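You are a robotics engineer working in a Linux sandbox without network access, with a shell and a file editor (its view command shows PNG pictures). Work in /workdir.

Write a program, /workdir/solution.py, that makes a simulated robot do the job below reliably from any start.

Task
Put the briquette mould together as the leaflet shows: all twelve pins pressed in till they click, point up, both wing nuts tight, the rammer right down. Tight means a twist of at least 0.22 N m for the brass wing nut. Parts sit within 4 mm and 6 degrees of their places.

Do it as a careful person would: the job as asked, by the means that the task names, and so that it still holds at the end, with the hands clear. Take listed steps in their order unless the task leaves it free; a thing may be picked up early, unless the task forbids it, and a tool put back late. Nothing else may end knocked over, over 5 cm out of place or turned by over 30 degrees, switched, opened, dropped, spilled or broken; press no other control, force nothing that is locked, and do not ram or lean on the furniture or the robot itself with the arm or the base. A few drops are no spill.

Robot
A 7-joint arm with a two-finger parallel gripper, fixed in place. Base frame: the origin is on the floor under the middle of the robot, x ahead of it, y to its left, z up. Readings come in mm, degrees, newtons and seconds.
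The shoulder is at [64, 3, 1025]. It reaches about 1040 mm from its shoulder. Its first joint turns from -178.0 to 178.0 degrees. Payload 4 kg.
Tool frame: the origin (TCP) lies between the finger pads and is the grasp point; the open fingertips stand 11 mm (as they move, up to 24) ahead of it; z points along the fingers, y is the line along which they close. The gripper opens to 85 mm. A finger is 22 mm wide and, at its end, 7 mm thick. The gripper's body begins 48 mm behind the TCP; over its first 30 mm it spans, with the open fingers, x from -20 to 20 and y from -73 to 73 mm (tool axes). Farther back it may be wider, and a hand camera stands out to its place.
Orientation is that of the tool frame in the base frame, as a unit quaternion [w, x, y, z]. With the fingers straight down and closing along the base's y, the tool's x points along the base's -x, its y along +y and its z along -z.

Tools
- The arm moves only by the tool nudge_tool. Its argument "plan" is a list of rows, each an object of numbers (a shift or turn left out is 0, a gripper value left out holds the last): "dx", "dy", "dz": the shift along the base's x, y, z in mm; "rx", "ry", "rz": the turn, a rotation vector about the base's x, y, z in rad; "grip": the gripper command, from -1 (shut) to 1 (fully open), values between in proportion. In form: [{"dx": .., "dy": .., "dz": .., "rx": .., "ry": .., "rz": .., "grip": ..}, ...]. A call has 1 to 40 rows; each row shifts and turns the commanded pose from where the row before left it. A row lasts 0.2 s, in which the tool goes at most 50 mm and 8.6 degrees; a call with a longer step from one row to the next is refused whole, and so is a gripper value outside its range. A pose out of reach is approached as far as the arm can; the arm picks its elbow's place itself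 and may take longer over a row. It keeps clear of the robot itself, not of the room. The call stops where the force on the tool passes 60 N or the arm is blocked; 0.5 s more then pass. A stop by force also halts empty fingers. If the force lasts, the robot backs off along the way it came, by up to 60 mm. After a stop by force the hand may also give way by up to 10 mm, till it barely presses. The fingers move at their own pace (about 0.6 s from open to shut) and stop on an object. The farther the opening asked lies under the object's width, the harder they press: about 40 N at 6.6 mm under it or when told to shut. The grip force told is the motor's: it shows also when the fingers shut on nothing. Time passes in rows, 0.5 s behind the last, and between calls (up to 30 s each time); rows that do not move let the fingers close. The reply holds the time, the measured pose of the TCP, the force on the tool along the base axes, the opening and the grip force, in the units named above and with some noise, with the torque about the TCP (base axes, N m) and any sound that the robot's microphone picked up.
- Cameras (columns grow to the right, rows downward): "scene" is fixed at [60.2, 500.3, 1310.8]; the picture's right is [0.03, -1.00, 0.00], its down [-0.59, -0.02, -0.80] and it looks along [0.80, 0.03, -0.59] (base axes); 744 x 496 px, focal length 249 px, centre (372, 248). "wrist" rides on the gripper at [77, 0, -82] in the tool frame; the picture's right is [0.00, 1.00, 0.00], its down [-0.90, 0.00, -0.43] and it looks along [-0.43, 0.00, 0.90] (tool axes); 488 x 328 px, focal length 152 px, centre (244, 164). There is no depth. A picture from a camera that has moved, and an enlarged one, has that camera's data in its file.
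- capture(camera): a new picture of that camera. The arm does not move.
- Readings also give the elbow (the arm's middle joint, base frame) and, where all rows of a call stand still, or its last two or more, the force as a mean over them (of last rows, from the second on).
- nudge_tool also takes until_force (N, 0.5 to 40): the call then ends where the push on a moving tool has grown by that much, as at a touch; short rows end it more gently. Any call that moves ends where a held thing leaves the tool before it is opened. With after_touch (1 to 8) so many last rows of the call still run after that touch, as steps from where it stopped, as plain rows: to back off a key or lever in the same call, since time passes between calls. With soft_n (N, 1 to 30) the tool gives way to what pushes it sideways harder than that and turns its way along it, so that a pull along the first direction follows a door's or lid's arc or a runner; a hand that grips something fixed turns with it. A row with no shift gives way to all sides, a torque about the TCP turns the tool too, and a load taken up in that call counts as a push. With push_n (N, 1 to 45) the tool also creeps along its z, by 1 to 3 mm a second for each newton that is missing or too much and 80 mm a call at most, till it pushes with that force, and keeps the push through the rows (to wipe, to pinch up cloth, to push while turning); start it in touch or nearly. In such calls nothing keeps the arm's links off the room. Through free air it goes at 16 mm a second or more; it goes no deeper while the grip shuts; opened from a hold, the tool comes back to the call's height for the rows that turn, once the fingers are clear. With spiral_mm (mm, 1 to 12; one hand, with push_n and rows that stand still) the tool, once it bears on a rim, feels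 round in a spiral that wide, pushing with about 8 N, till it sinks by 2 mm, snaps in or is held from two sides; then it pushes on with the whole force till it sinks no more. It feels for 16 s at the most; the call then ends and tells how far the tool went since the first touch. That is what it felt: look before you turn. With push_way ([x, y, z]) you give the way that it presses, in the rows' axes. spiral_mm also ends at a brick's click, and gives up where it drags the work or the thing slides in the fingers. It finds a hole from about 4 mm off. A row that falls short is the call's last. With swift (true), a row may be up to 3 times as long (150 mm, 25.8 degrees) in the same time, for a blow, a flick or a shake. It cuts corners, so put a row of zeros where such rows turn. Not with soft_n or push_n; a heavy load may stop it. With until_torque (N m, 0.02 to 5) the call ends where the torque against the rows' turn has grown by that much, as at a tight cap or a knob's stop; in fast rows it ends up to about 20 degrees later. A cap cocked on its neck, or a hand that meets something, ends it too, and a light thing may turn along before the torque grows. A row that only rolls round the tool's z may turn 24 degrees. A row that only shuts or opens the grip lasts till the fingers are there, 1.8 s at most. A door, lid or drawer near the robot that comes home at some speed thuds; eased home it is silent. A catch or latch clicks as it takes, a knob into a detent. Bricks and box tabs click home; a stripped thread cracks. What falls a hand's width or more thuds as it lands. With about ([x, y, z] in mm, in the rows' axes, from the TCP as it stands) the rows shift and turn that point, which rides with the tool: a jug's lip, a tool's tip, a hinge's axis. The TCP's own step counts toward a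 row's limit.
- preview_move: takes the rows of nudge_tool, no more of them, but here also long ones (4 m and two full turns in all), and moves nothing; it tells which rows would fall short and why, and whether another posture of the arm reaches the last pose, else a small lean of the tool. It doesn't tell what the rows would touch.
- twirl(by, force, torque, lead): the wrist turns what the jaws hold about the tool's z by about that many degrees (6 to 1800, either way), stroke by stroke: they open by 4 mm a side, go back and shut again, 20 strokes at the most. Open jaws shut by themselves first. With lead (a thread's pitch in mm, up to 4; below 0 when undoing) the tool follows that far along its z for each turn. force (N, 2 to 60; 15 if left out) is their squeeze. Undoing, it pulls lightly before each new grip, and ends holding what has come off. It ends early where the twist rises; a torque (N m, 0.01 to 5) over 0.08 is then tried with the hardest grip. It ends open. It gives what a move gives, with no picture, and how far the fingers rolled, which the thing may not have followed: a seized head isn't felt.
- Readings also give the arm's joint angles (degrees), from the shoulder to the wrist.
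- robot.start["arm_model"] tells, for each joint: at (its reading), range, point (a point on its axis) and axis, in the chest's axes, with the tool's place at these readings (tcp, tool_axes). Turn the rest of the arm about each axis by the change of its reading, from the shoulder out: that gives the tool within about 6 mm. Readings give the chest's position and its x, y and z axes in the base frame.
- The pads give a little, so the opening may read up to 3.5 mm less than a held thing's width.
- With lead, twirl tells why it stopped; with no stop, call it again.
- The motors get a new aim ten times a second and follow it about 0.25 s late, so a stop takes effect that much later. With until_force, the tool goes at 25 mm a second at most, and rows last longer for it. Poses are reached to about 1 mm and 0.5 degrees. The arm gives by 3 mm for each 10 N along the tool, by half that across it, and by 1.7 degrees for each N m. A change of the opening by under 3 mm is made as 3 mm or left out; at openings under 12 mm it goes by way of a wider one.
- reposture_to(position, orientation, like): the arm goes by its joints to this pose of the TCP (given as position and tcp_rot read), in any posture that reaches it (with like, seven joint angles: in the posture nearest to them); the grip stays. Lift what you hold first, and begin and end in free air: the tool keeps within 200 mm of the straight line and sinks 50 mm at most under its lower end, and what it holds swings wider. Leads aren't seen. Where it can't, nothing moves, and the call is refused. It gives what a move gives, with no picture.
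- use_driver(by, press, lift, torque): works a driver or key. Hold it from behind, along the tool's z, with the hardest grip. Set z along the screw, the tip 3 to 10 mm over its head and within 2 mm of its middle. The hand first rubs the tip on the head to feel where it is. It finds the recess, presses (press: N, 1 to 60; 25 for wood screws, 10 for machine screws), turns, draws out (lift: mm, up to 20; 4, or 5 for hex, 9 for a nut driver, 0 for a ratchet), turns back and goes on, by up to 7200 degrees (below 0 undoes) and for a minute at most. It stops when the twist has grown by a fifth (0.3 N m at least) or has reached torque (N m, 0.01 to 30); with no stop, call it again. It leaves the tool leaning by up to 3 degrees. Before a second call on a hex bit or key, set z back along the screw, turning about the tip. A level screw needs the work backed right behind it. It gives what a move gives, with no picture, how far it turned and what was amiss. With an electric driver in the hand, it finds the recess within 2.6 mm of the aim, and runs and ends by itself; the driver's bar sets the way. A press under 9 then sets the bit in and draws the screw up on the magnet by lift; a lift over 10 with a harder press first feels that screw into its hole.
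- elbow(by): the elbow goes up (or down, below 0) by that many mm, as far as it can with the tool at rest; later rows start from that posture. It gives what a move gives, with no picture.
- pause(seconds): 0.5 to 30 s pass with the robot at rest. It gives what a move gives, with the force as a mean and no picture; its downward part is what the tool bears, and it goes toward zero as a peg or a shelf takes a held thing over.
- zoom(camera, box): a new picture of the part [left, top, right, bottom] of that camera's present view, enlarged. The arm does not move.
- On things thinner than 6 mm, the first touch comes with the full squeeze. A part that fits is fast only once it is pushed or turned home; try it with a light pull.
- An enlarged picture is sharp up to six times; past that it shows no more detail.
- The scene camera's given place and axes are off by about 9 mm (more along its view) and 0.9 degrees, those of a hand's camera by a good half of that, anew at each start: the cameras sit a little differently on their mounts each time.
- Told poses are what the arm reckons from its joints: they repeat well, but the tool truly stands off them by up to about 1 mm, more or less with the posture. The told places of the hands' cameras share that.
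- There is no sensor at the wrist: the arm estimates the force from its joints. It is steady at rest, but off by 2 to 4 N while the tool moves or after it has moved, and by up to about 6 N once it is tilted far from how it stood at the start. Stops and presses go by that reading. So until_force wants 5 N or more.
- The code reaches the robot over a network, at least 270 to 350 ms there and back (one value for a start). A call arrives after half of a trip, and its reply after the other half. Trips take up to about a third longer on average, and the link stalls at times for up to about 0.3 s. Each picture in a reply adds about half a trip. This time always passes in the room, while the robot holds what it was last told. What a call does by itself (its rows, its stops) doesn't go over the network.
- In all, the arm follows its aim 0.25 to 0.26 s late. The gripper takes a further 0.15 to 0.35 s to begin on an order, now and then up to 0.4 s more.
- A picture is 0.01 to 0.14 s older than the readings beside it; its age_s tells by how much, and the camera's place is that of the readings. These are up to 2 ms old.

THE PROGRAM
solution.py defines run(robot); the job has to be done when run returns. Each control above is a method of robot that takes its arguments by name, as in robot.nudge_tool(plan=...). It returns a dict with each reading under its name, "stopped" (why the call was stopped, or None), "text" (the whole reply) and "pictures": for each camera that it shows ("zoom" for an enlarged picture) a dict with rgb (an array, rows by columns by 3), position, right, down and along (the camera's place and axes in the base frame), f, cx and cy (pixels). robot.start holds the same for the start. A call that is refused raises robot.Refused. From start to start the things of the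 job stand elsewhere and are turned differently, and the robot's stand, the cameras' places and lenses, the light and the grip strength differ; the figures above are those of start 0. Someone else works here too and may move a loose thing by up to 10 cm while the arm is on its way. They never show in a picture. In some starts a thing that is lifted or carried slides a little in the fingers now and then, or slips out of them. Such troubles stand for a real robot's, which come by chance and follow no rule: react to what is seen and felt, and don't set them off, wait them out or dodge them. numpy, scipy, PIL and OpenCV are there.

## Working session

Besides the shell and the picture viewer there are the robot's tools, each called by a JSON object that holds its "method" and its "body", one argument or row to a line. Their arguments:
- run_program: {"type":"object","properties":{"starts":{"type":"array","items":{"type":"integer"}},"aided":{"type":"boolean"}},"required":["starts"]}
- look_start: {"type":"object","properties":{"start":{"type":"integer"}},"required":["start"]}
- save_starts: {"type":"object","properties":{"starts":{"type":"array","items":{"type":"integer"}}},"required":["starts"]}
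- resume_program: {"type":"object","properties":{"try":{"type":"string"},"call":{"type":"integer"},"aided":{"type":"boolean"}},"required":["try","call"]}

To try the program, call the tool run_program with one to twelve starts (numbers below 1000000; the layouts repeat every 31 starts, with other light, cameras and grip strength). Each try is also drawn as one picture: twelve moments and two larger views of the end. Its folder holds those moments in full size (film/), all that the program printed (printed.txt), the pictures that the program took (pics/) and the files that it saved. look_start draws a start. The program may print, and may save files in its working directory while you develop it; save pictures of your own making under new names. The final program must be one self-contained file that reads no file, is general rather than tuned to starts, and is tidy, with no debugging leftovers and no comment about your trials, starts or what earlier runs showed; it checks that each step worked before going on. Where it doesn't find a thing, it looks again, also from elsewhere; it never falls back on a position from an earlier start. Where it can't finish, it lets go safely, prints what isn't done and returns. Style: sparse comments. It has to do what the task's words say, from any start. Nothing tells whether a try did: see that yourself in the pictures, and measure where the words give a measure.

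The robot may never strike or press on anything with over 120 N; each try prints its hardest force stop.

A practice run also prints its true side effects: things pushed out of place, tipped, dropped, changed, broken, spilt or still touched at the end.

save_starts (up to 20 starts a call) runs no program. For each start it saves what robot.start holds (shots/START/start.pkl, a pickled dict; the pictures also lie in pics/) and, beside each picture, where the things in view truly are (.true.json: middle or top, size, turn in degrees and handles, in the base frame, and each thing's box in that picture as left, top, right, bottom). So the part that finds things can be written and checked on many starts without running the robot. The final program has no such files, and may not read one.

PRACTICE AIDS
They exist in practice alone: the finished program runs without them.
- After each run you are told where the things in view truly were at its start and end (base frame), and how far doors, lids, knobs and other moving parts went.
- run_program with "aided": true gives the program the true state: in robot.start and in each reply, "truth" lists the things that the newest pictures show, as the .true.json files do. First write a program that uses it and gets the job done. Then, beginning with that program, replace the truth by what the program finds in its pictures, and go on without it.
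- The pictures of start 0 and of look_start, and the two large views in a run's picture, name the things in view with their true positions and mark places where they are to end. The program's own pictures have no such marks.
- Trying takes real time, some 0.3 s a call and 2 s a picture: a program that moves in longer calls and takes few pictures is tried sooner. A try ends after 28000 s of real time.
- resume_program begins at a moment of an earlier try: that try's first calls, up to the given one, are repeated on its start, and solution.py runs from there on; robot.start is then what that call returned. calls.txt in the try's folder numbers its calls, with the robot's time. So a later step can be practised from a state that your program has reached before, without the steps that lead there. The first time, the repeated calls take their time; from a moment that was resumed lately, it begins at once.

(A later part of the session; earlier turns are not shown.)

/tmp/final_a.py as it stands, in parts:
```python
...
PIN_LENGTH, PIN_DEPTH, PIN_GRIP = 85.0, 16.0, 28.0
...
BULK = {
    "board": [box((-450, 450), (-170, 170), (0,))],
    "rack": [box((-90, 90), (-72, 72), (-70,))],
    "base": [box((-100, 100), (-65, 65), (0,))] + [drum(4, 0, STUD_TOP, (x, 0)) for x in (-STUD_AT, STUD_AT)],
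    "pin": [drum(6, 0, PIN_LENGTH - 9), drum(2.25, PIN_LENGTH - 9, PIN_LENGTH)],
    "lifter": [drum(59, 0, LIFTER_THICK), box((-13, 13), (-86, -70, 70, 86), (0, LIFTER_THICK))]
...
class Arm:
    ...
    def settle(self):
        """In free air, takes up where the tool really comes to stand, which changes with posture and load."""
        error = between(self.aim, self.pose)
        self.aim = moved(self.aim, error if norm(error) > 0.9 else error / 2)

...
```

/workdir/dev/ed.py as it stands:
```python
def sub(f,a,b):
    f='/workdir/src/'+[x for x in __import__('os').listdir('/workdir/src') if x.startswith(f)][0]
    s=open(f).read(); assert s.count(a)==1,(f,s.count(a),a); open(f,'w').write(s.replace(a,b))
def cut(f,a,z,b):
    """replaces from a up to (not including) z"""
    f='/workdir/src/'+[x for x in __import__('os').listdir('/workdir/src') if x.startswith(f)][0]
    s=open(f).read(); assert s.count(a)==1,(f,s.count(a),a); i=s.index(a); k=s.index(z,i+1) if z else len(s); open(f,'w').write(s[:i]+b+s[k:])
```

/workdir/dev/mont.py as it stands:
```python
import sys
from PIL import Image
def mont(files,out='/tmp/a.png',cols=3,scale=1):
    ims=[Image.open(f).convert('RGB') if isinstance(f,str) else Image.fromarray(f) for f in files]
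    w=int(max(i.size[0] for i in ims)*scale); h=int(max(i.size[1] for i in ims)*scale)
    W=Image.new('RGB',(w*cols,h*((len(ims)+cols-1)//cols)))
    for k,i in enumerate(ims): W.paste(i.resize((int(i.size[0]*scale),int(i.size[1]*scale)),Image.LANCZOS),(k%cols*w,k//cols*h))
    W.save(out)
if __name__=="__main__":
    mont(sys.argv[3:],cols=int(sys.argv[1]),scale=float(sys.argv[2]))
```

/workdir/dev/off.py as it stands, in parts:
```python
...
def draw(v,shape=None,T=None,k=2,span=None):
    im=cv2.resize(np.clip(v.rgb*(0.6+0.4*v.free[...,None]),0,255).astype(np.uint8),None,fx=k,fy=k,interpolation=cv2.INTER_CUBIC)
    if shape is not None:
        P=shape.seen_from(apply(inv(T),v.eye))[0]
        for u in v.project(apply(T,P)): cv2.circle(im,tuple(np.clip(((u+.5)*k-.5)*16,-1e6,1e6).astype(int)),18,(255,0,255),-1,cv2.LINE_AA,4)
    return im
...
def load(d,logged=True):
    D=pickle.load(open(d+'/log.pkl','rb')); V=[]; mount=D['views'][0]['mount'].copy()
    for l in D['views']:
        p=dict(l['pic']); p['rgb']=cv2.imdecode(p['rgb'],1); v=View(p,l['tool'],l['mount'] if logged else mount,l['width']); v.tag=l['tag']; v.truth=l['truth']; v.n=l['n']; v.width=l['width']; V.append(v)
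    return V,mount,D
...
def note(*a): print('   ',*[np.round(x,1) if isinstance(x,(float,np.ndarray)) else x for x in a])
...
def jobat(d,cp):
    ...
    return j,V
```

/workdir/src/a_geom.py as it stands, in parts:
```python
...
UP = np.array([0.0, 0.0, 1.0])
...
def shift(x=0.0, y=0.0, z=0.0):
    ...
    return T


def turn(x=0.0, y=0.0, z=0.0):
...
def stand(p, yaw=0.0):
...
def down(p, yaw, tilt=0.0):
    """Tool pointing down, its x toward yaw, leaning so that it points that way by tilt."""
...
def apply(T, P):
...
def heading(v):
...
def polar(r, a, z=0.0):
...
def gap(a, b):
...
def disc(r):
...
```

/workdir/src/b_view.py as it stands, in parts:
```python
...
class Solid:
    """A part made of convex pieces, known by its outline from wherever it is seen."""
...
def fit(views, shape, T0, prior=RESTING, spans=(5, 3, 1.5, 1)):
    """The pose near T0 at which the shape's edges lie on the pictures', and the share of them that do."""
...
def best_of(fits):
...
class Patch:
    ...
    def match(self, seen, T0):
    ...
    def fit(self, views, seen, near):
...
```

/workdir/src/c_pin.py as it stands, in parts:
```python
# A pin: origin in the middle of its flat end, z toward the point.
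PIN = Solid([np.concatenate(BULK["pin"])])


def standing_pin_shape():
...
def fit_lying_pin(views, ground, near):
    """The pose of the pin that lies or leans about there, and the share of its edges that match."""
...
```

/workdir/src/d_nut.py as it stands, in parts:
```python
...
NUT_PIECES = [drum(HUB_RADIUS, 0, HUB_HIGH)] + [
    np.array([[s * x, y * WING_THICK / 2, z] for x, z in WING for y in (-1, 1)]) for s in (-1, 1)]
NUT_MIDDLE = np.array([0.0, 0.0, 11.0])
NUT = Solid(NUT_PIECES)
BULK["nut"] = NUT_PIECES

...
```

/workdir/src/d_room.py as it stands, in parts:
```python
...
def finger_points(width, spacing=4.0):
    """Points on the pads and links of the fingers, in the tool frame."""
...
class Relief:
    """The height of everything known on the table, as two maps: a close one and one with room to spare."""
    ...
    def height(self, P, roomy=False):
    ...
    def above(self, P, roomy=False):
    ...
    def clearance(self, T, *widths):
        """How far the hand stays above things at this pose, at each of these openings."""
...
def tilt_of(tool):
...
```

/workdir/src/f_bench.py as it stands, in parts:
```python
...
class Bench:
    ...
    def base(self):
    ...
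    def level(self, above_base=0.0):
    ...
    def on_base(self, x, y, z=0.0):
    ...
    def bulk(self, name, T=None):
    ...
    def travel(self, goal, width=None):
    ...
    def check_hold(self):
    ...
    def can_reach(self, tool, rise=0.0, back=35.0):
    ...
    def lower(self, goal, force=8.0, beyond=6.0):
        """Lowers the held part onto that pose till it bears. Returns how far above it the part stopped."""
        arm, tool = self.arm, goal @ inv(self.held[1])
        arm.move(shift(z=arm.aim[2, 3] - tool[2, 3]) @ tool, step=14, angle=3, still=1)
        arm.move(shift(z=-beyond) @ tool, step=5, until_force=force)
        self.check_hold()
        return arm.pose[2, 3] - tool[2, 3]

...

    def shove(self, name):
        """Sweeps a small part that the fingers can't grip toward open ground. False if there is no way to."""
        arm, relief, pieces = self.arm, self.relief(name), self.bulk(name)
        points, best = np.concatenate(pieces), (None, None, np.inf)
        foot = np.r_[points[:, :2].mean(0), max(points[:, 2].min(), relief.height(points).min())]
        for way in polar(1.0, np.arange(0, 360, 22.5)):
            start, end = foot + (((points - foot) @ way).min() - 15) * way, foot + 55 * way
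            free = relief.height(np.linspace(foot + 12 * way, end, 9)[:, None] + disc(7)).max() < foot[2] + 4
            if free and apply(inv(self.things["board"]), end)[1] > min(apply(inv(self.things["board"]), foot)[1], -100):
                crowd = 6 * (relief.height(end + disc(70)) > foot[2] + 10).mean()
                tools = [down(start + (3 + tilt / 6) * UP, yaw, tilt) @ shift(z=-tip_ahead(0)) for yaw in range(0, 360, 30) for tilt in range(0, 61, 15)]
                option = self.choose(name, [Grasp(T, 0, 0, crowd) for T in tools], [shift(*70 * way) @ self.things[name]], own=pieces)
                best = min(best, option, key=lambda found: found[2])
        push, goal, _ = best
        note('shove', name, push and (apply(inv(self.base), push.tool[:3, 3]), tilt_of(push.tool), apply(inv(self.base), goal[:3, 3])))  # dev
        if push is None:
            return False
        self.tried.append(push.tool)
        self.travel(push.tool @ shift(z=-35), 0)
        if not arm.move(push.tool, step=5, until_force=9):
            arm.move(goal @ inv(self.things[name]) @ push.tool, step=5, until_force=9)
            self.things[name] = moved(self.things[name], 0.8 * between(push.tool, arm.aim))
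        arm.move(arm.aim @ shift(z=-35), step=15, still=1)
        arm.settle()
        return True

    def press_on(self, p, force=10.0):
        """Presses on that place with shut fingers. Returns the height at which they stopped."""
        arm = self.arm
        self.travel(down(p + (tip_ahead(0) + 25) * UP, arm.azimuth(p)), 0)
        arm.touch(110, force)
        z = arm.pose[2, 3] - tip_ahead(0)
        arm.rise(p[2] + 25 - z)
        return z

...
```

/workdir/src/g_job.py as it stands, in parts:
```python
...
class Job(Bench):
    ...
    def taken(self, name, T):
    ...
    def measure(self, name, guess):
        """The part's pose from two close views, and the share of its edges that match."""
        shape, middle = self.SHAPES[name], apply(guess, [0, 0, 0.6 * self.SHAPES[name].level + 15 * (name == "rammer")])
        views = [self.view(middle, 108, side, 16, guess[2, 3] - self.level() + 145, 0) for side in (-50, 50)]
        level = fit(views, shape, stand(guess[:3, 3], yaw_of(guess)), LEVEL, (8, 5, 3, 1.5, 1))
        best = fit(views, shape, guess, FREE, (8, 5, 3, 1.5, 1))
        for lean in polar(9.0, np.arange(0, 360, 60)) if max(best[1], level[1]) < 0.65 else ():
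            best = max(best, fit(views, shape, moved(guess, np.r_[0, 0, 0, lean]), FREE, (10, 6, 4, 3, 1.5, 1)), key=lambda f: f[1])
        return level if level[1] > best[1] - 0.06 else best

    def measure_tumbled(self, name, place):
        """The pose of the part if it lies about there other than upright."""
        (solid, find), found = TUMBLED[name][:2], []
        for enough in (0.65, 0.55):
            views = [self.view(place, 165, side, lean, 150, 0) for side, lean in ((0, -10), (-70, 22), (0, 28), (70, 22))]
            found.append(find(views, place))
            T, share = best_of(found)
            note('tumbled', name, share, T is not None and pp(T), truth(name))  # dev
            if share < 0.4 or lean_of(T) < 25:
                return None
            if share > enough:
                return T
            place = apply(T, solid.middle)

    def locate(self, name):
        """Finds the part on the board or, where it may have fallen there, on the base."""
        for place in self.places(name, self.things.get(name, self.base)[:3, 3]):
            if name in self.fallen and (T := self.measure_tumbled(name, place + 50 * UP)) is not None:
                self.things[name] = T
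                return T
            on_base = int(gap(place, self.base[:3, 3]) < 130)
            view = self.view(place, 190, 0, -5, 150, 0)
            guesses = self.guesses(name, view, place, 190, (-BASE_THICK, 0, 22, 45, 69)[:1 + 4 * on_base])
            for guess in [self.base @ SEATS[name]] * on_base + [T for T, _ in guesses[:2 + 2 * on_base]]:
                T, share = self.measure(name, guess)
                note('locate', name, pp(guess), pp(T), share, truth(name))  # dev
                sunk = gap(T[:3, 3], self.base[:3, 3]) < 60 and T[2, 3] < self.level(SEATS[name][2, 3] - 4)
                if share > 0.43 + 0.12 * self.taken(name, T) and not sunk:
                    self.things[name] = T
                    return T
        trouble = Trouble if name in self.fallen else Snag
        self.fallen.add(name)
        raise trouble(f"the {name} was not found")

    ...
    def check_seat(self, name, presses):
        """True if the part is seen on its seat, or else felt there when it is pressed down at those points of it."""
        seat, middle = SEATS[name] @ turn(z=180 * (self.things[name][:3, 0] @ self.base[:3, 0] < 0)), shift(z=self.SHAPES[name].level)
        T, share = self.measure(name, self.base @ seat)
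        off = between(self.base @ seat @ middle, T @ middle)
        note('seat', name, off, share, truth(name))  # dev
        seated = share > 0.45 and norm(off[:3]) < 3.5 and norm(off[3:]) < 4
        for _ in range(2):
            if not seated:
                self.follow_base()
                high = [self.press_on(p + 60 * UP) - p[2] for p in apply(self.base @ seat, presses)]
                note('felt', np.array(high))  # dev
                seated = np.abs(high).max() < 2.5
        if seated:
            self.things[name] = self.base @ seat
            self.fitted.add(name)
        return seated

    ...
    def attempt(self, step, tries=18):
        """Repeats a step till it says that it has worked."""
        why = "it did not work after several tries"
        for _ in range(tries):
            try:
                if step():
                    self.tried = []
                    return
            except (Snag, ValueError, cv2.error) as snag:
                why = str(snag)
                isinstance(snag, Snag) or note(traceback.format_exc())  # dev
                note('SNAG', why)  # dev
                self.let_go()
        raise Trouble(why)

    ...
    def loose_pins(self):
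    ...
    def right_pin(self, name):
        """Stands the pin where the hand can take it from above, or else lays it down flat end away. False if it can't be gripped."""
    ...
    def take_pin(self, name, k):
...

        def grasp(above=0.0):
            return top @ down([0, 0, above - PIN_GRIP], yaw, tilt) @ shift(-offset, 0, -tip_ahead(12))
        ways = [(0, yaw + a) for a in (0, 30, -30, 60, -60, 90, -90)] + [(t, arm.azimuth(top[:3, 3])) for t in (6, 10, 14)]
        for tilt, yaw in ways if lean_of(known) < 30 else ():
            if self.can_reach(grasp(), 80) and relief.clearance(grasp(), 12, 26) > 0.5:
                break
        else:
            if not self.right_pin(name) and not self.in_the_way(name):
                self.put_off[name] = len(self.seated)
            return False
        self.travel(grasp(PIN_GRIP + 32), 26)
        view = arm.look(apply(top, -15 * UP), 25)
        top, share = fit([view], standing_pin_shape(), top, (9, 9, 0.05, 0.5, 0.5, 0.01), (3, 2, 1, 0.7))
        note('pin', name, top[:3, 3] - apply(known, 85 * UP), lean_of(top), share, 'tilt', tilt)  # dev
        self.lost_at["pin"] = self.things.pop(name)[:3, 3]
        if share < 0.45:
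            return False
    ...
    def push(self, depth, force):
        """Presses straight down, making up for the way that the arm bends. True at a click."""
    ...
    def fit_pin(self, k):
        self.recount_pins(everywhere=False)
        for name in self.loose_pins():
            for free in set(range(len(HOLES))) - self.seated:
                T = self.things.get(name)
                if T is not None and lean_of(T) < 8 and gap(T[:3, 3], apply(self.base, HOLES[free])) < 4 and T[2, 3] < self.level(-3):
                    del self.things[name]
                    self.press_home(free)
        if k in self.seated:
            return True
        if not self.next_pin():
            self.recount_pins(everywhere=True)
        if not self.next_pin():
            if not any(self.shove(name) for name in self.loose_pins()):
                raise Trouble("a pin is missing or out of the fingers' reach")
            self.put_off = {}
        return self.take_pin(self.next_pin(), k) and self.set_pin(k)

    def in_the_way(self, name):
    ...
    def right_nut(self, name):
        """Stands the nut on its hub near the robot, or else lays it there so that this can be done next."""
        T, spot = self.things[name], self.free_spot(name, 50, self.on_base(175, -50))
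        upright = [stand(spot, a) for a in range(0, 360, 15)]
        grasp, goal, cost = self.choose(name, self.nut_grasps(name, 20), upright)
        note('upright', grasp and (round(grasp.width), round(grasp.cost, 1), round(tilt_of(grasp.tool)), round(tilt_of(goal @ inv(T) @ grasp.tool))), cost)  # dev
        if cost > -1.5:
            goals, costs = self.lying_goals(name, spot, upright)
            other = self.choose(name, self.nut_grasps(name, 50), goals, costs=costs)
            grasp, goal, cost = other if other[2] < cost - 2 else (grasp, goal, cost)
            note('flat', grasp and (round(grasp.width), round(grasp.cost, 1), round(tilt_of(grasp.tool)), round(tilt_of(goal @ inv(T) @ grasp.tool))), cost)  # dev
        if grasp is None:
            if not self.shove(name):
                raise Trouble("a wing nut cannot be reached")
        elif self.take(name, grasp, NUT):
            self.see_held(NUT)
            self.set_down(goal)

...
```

```bash
cd /workdir && python - <<'EOF'
exec(open('dev/ed.py').read())
cut('g_','        return level if level[1] > best[1] - 0.06 else best','    def measure_tumbled','''        T = level[0] if level[1] > best[1] - 0.06 else best[0]
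        return best_of((P, np.mean([fit([v], shape, P, (3, 3, 3, 1, 1, 2), (2.5, 1.5, 1))[1] for v in views]))
                       for P in [T, T @ turn(z=45)][:1 + (name == "rammer")])

''')
sub('g_','"""The part\'s pose from two close views, and the share of its edges that match."""','''"""The part's pose from two close views, and the share of its edges that match.

        Only the inner holes tell the rammer from itself turned by 45 degrees."""''')
sub('g_','if share > 0.43 + 0.12 * self.taken(name, T) and not sunk','if share > 0.51 + 0.08 * self.taken(name, T) and not sunk')
sub('g_','seated = share > 0.45 and','seated = share > 0.5 and')
EOF
cat > /tmp/m16.py <<'EOF'
exec(open('/workdir/dev/off.py').read())
ims=[]
for s,n in ((37,188),(41,215)):
    V,m,D=load('runs/032_start%d'%s); W=[v for v in V if v.n<=n][-3:]; ims+=[draw(v,k=1) for v in W]
mont(ims,cols=3,scale=1)
D=pickle.load(open('runs/032_start37/log.pkl','rb'))
for c in D['calls'][160:168]: print(c[0],c[1],len(c[2].get('plan',[])),{k:c[3].get(k) for k in ('position','force','gripper_width','stopped','heard')})
EOF
python /tmp/m16.py
```

```text
161 nudge_tool 4 {'position': [213.1, 594.2, 827.5], 'force': [1.3, 1.3, -0.3], 'gripper_width': 25.5, 'stopped': None, 'heard': None}
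162 nudge_tool 2 {'position': [213.1, 594.2, 827.6], 'force': [1.3, 1.3, -0.1], 'gripper_width': 12.0, 'stopped': None, 'heard': None}
163 nudge_tool 2 {'position': [213.2, 594.0, 855.8], 'force': [-0.5, 0.8, -1.6], 'gripper_width': 12.0, 'stopped': None, 'heard': None}
164 nudge_tool 29 {'position': [428.0, 327.4, 873.0], 'force': [-0.2, 1.4, -2.0], 'gripper_width': 12.0, 'stopped': None, 'heard': None}
165 zoom 0 {'position': None, 'force': None, 'gripper_width': None, 'stopped': None, 'heard': None}
166 nudge_tool 4 {'position': [415.1, 352.7, 873.4], 'force': [0.5, 0.8, 0.2], 'gripper_width': 0.0, 'stopped': 'stopped in row 4: the held thing left the tool; the commanded pose is now the measured one', 'heard': None}
167 nudge_tool 11 {'position': [415.3, 352.1, 820.9], 'force': [0.3, 2.2, 1.1], 'gripper_width': 0.0, 'stopped': None, 'heard': None}
168 nudge_tool 3 {'position': [415.3, 352.7, 862.2], 'force': [1.0, 1.7, -2.1], 'gripper_width': 0.0, 'stopped': None, 'heard': None}
```

View /tmp/a.png

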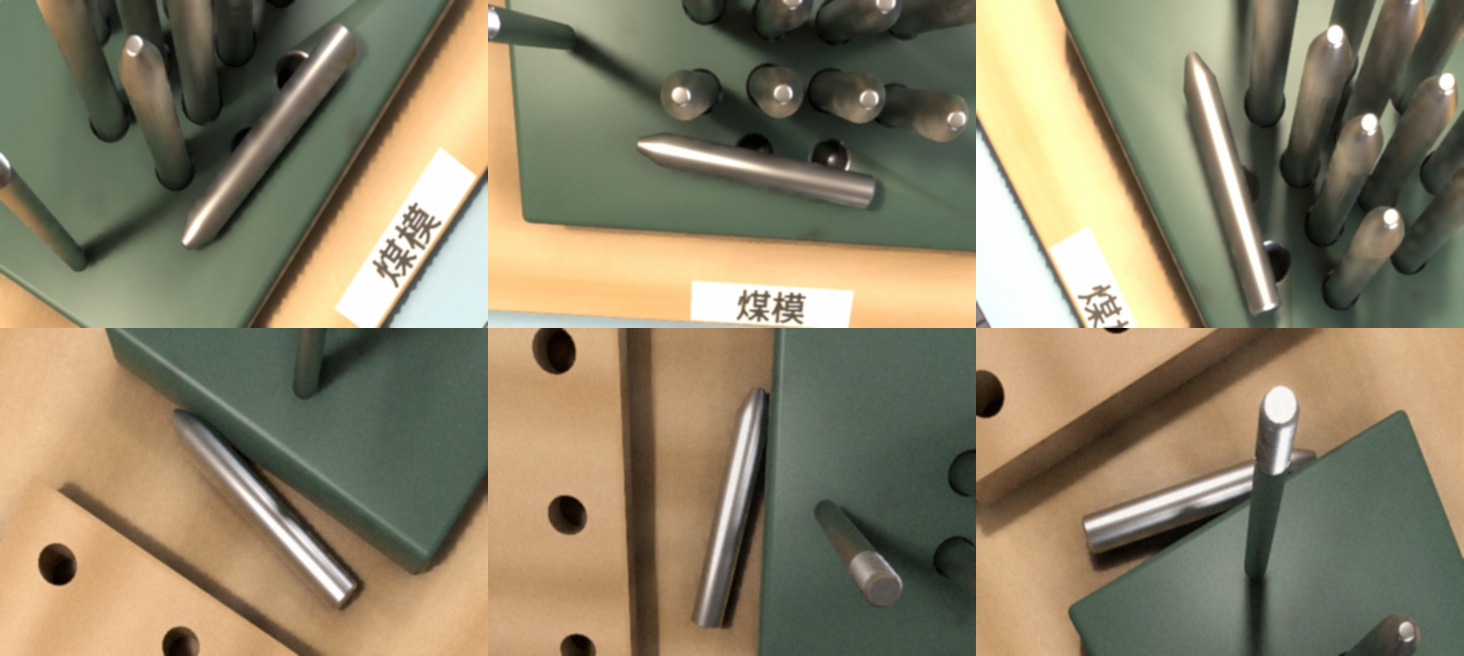

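```bash
cd /workdir && python - <<'EOF'
exec(open('dev/ed.py').read())
cut('f_','    def shove(self','    def press_on','''    def pushes(self, name, spine):
        """Ways to push a small part that lies along those points: the cost, the point met, its move, and where the middle goes."""
        relief, board, middle = self.relief(name), inv(self.things["board"]), spine[len(spine) // 2]
        around, length = disc(70), norm(spine[-1] - spine[0])
        for met in (spine[0], middle, spine[-1]):
            for way in polar(1.0, heading(spine[-1] - spine[0]) + np.arange(0, 360, 10)):
                inward, across = 2 * (middle - met) @ way / length, abs((spine[-1] - spine[0]) @ way) < 0.1 * length
                swings = inward < 0.92 and gap(met, middle) > 1
                if inward < -0.1 or gap(met, middle) < 1 and not across:
                    continue
                for far in (20, 35) if swings else (20, 35, 55, 75):
                    after = spine + np.outer(1 - swings * norm(spine - met, axis=1) / length, far * way)
                    if relief.above(np.linspace(spine, after, 12)).min() < min(relief.above(spine), 2.5) - 0.5:
                        break
                    high = relief.height(after[:, None] + around) - after[:, 2:]
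                    room = np.where(high > 0, norm(around, axis=1) - 28 - 0.3 * high, 10).min(1).max()
                    falls = relief.height(after[len(after) // 2]) < relief.height(middle) - 4
                    to_edge = (0.1 + 0.2 * falls) * max(-125 - apply(board, after)[:, 1].min(), 0) - (2 * falls + 3 * across) * min(board[1, :3] @ way, 0)
                    yield far / 50 - room / 4 + swings + falls + to_edge, met, far * way, after[len(after) // 2] - middle

    def shove(self, name, spine):
        """Pushes a small part that the fingers can't grip toward open ground. False if there is no way to."""
        arm, relief, own, fingers = self.arm, self.relief(name), self.relief(), finger_points(0)
        tools = [down([0, 0, 0], yaw, tilt) @ turn(z=roll) for tilt in (0, 15, 30, 45) for yaw in range(0, 360, 30) for roll in (0, 90)[:1 + (tilt > 0)]]
        tools = [shift(z=-apply(T, fingers)[:, 2].min()) @ T for T in tools]
        best = np.inf, None, None, None
        for cost, met, move, gain in sorted(self.pushes(name, apply(self.things[name], spine)), key=lambda push: push[0]):
            frame = stand(met, heading(move))
            for tool, aside in ((T, aside) for T in tools for aside in (0, -6, 6)):
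                price = cost + tilt_of(tool) / 25 + abs(aside) / 8
                if price >= best[0]:
                    continue
                tip = apply(tool, fingers)
                tip = tip[tip[:, 2] < 6]
                start = frame @ shift(-tip[:, 0].max() - 10, aside - (tip[:, 1].min() + tip[:, 1].max()) / 2, -3.5) @ tool
                path = [shift(*s * move * (1 + 5 / norm(move))) @ start for s in np.linspace(0, 1, 6)]
                price += 1.5 * sum(norm(T[:3, 3] - start[:3, 3]) < 12 for T in self.tried)
                if (price < best[0] and own.clearance(start, 0) > 0.3 and self.can_reach(start) and self.can_reach(path[-1])
                        and all(relief.clearance(T, 0) > 0.3 for T in path[::-1] + [start @ shift(z=-30), path[-1] @ shift(z=-30)])):
                    best = price, start, path[-1], gain
        _, start, end, gain = best
        note('shove', name, best[0], start is not None and (apply(inv(self.base), start[:3, 3]), round(tilt_of(start)), apply(inv(self.base), end[:3, 3])))  # dev
        if start is None:
            return False
        self.tried.append(start)
        self.travel(start @ shift(z=-30), 0)
        if not arm.move(start, step=5, until_force=9):
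            arm.move(end, step=2.5, until_force=9)
            self.things[name] = shift(*gain * gap(arm.aim[:3, 3], start[:3, 3]) / gap(end[:3, 3], start[:3, 3])) @ self.things[name]
        arm.move(arm.aim @ shift(z=-30), step=10, still=1)
        arm.settle()
        return True

''')
sub('f_','''step=14, angle=3, still=1)
''','''step=14, angle=3, still=1)
        self.check_hold()
''')
sub('c_pin','PIN = Solid([np.concatenate(BULK["pin"])])\n','PIN = Solid([np.concatenate(BULK["pin"])])\nPIN_SPINE = np.outer(np.linspace(4, PIN_LENGTH - 4, 13), UP)\n')
sub('d_n','NUT = Solid(NUT_PIECES)\n','NUT_SPINE = np.linspace([-17, 0, 15], [17, 0, 15], 5) * [1, 1, 1] - [[0, 0, 0], [0, 0, 4], [0, 0, 8], [0, 0, 4], [0, 0, 0]]\nNUT = Solid(NUT_PIECES)\n')
sub('d_n','np.linspace([-17, 0, 15], [17, 0, 15], 5) * [1, 1, 1] - [[0, 0, 0], [0, 0, 4], [0, 0, 8], [0, 0, 4], [0, 0, 0]]','np.array([[-17.0, 0, 15], [-9, 0, 9], [0, 0, 7], [9, 0, 9], [17, 0, 15]])')
sub('g_','if not self.shove(name):','if not self.shove(name, NUT_SPINE):')
sub('g_','if not any(self.shove(name) for name','if not any(self.shove(name, PIN_SPINE) for name')
sub('g_','''            if not self.right_pin(name) and not self.in_the_way(name):
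''','''            if not self.right_pin(name) and not (self.in_the_way(name) and self.shove(name, PIN_SPINE)):
''')
sub('g_','''        why = "it did not work after several tries"
        for _ in range(tries):
            try:
''','''        for _ in range(tries):
            why = "it did not work in several tries"
            try:
''')
EOF
cat > /tmp/m17.py <<'EOF'
exec(open('/workdir/dev/off.py').read())
class A(Exception): pass
def stop(*a,**k): raise A
for s,n,near,seated in ((37,188,(-13,-38,6),set(range(12))-{9,10}),(41,215,(-112,-4,-14),set(range(12))-{9})):
    j,V=jobat('runs/032_start%d'%s,'3'); W=[v for v in V if v.n<=n][-3:]; j.seated=seated
    for k in j.loose_pins(): del j.things[k]
    mid=j.on_base(*near); ground=Relief(mid,j.level(-32),[j.bulk(k)[0] for k in ('board','rack','base')])
    T,q=fit_lying_pin(W,ground,mid); j.things['pin 0']=T; print(apply(inv(j.base)@T,PIN_SPINE[[0,-1]]))
    j.travel=stop; t=time.time()
    P=sorted(j.pushes('pin 0',apply(T,PIN_SPINE)),key=lambda p:p[0]); print(len(P))
    for c,met,mv,g in P[:8]: print('  ',round(c,2),apply(inv(j.base),met),j.base[:3,:3].T@mv)
    try: j.shove('pin 0',PIN_SPINE)
    except A: pass
    print(time.time()-t)
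EOF
python /tmp/m17.py
```

```text
[[ 25.16 -42.24   6.  ]
 [-51.15 -31.93   6.  ]]
81
   -1.13 [-51.15 -31.93   6.  ] [ 48.7  -25.56   0.  ]
   -1.0 [ 25.16 -42.24   6.  ] [-73.28 -15.98   0.  ]
   -1.0 [-51.15 -31.93   6.  ] [ 71.45 -22.8    0.  ]
   -0.75 [-51.15 -31.93   6.  ] [ 30.99 -16.27   0.  ]
   -0.37 [-51.15 -31.93   6.  ] [ 52.4  -16.72   0.  ]
   -0.33 [ 25.16 -42.24   6.  ] [-21.4  -27.69   0.  ]
   -0.0 [ 25.16 -42.24   6.  ] [-16.27 -30.99   0.  ]
   0.03 [ 25.16 -42.24   6.  ] [-74.94  -3.02   0.  ]
    shove pin 0 -0.5 (array([-74.67, -26.17,  28.95]), 15, array([-21.54, -54.06,  28.95]))
0.22250103950500488
[[-119.1   -41.54  -14.6 ]
 [-104.5    34.06  -14.6 ]]
50
   -1.0 [-119.1   -41.54  -14.6 ] [ 1.22 74.99  0.  ]
   -1.0 [-119.1   -41.54  -14.6 ] [-11.82  74.06   0.  ]
   1.0 [-104.5    34.06  -14.6 ] [ -3.79 -19.64   0.  ]
   1.7 [-119.1   -41.54  -14.6 ] [ 0.89 54.99  0.  ]
   1.7 [-119.1   -41.54  -14.6 ] [-8.67 54.31  0.  ]
   2.33 [-104.5    34.06  -14.6 ] [ -0.89 -54.99   0.  ]
   2.37 [-104.5    34.06  -14.6 ] [ -6.64 -34.36   0.  ]
   2.43 [-104.5    34.06  -14.6 ] [ -0.57 -35.     0.  ]
    shove pin 0 0.2 (array([-125.23,  -59.84,    6.56]), 30, array([-123.93,   20.15,    6.56]))
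0.20463848114013672
```

```bash
cd /workdir; ls; wc -l src/*.py; cat dev/build.sh; cat dev/full.sh; cat dev/again.sh; ls runs | tail -20
```

```text
__pycache__
dev
first.py
pics
runs
shots
solution.py
src
start0
   113 src/a_geom.py
   358 src/b_view.py
    97 src/c_parts.py
   135 src/c_pin.py
    63 src/d_nut.py
   132 src/d_room.py
    92 src/d_tumble.py
   173 src/e_arm.py
   355 src/f_bench.py
   764 src/g_job.py
    34 src/z_run.py
  2316 total
# build.sh [dev script]: sources + dev wrapper + script -> solution.py ; no argument: the final program
cd /workdir
if [ -z "$1" ]; then cat src/[a-z]_*.py | grep -v '# dev$' > solution.py; else cat src/[a-y]_*.py dev/wrap.py $1 > solution.py; fi
python -m py_compile solution.py && wc -l solution.py
# full.sh [extra dev file]: the whole job under the spy
cd /workdir
( [ -n "$1" ] && cat $1; sed 's/^def run(/def body(/' src/z_run.py; echo 'def run(robot): guarded(body,robot)' ) > /tmp/full.py
[ -n "$1" ] && sed -i 's/^    job = Job(robot)/    job = Job(robot); extra(job)/' /tmp/full.py
sh dev/build.sh /tmp/full.py
# again.sh RUN k [extra dev file]: goes on after the step with that number
cd /workdir
( [ -n "$3" ] && cat $3; sed -e 's/^def run(/def body(/' -e "s/^    job = Job(robot)/    job = restore(robot)${3:+; extra(job)}/" -e "s/in enumerate(steps):/in list(enumerate(steps))[$2+1:]:/" src/z_run.py; echo 'def run(robot): guarded(body,robot)' ) > /tmp/again.py
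python dev/resume.py $1 $2 /tmp/again.py
029_start18
029_start19
030_start2
030_start6
030_start7
030_start9
031_start2
031_start6
031_start7
031_start9
032_start31
032_start33
032_start35
032_start37
032_start39
032_start41
032_start43
032_start45
032_start47
032_start49
```

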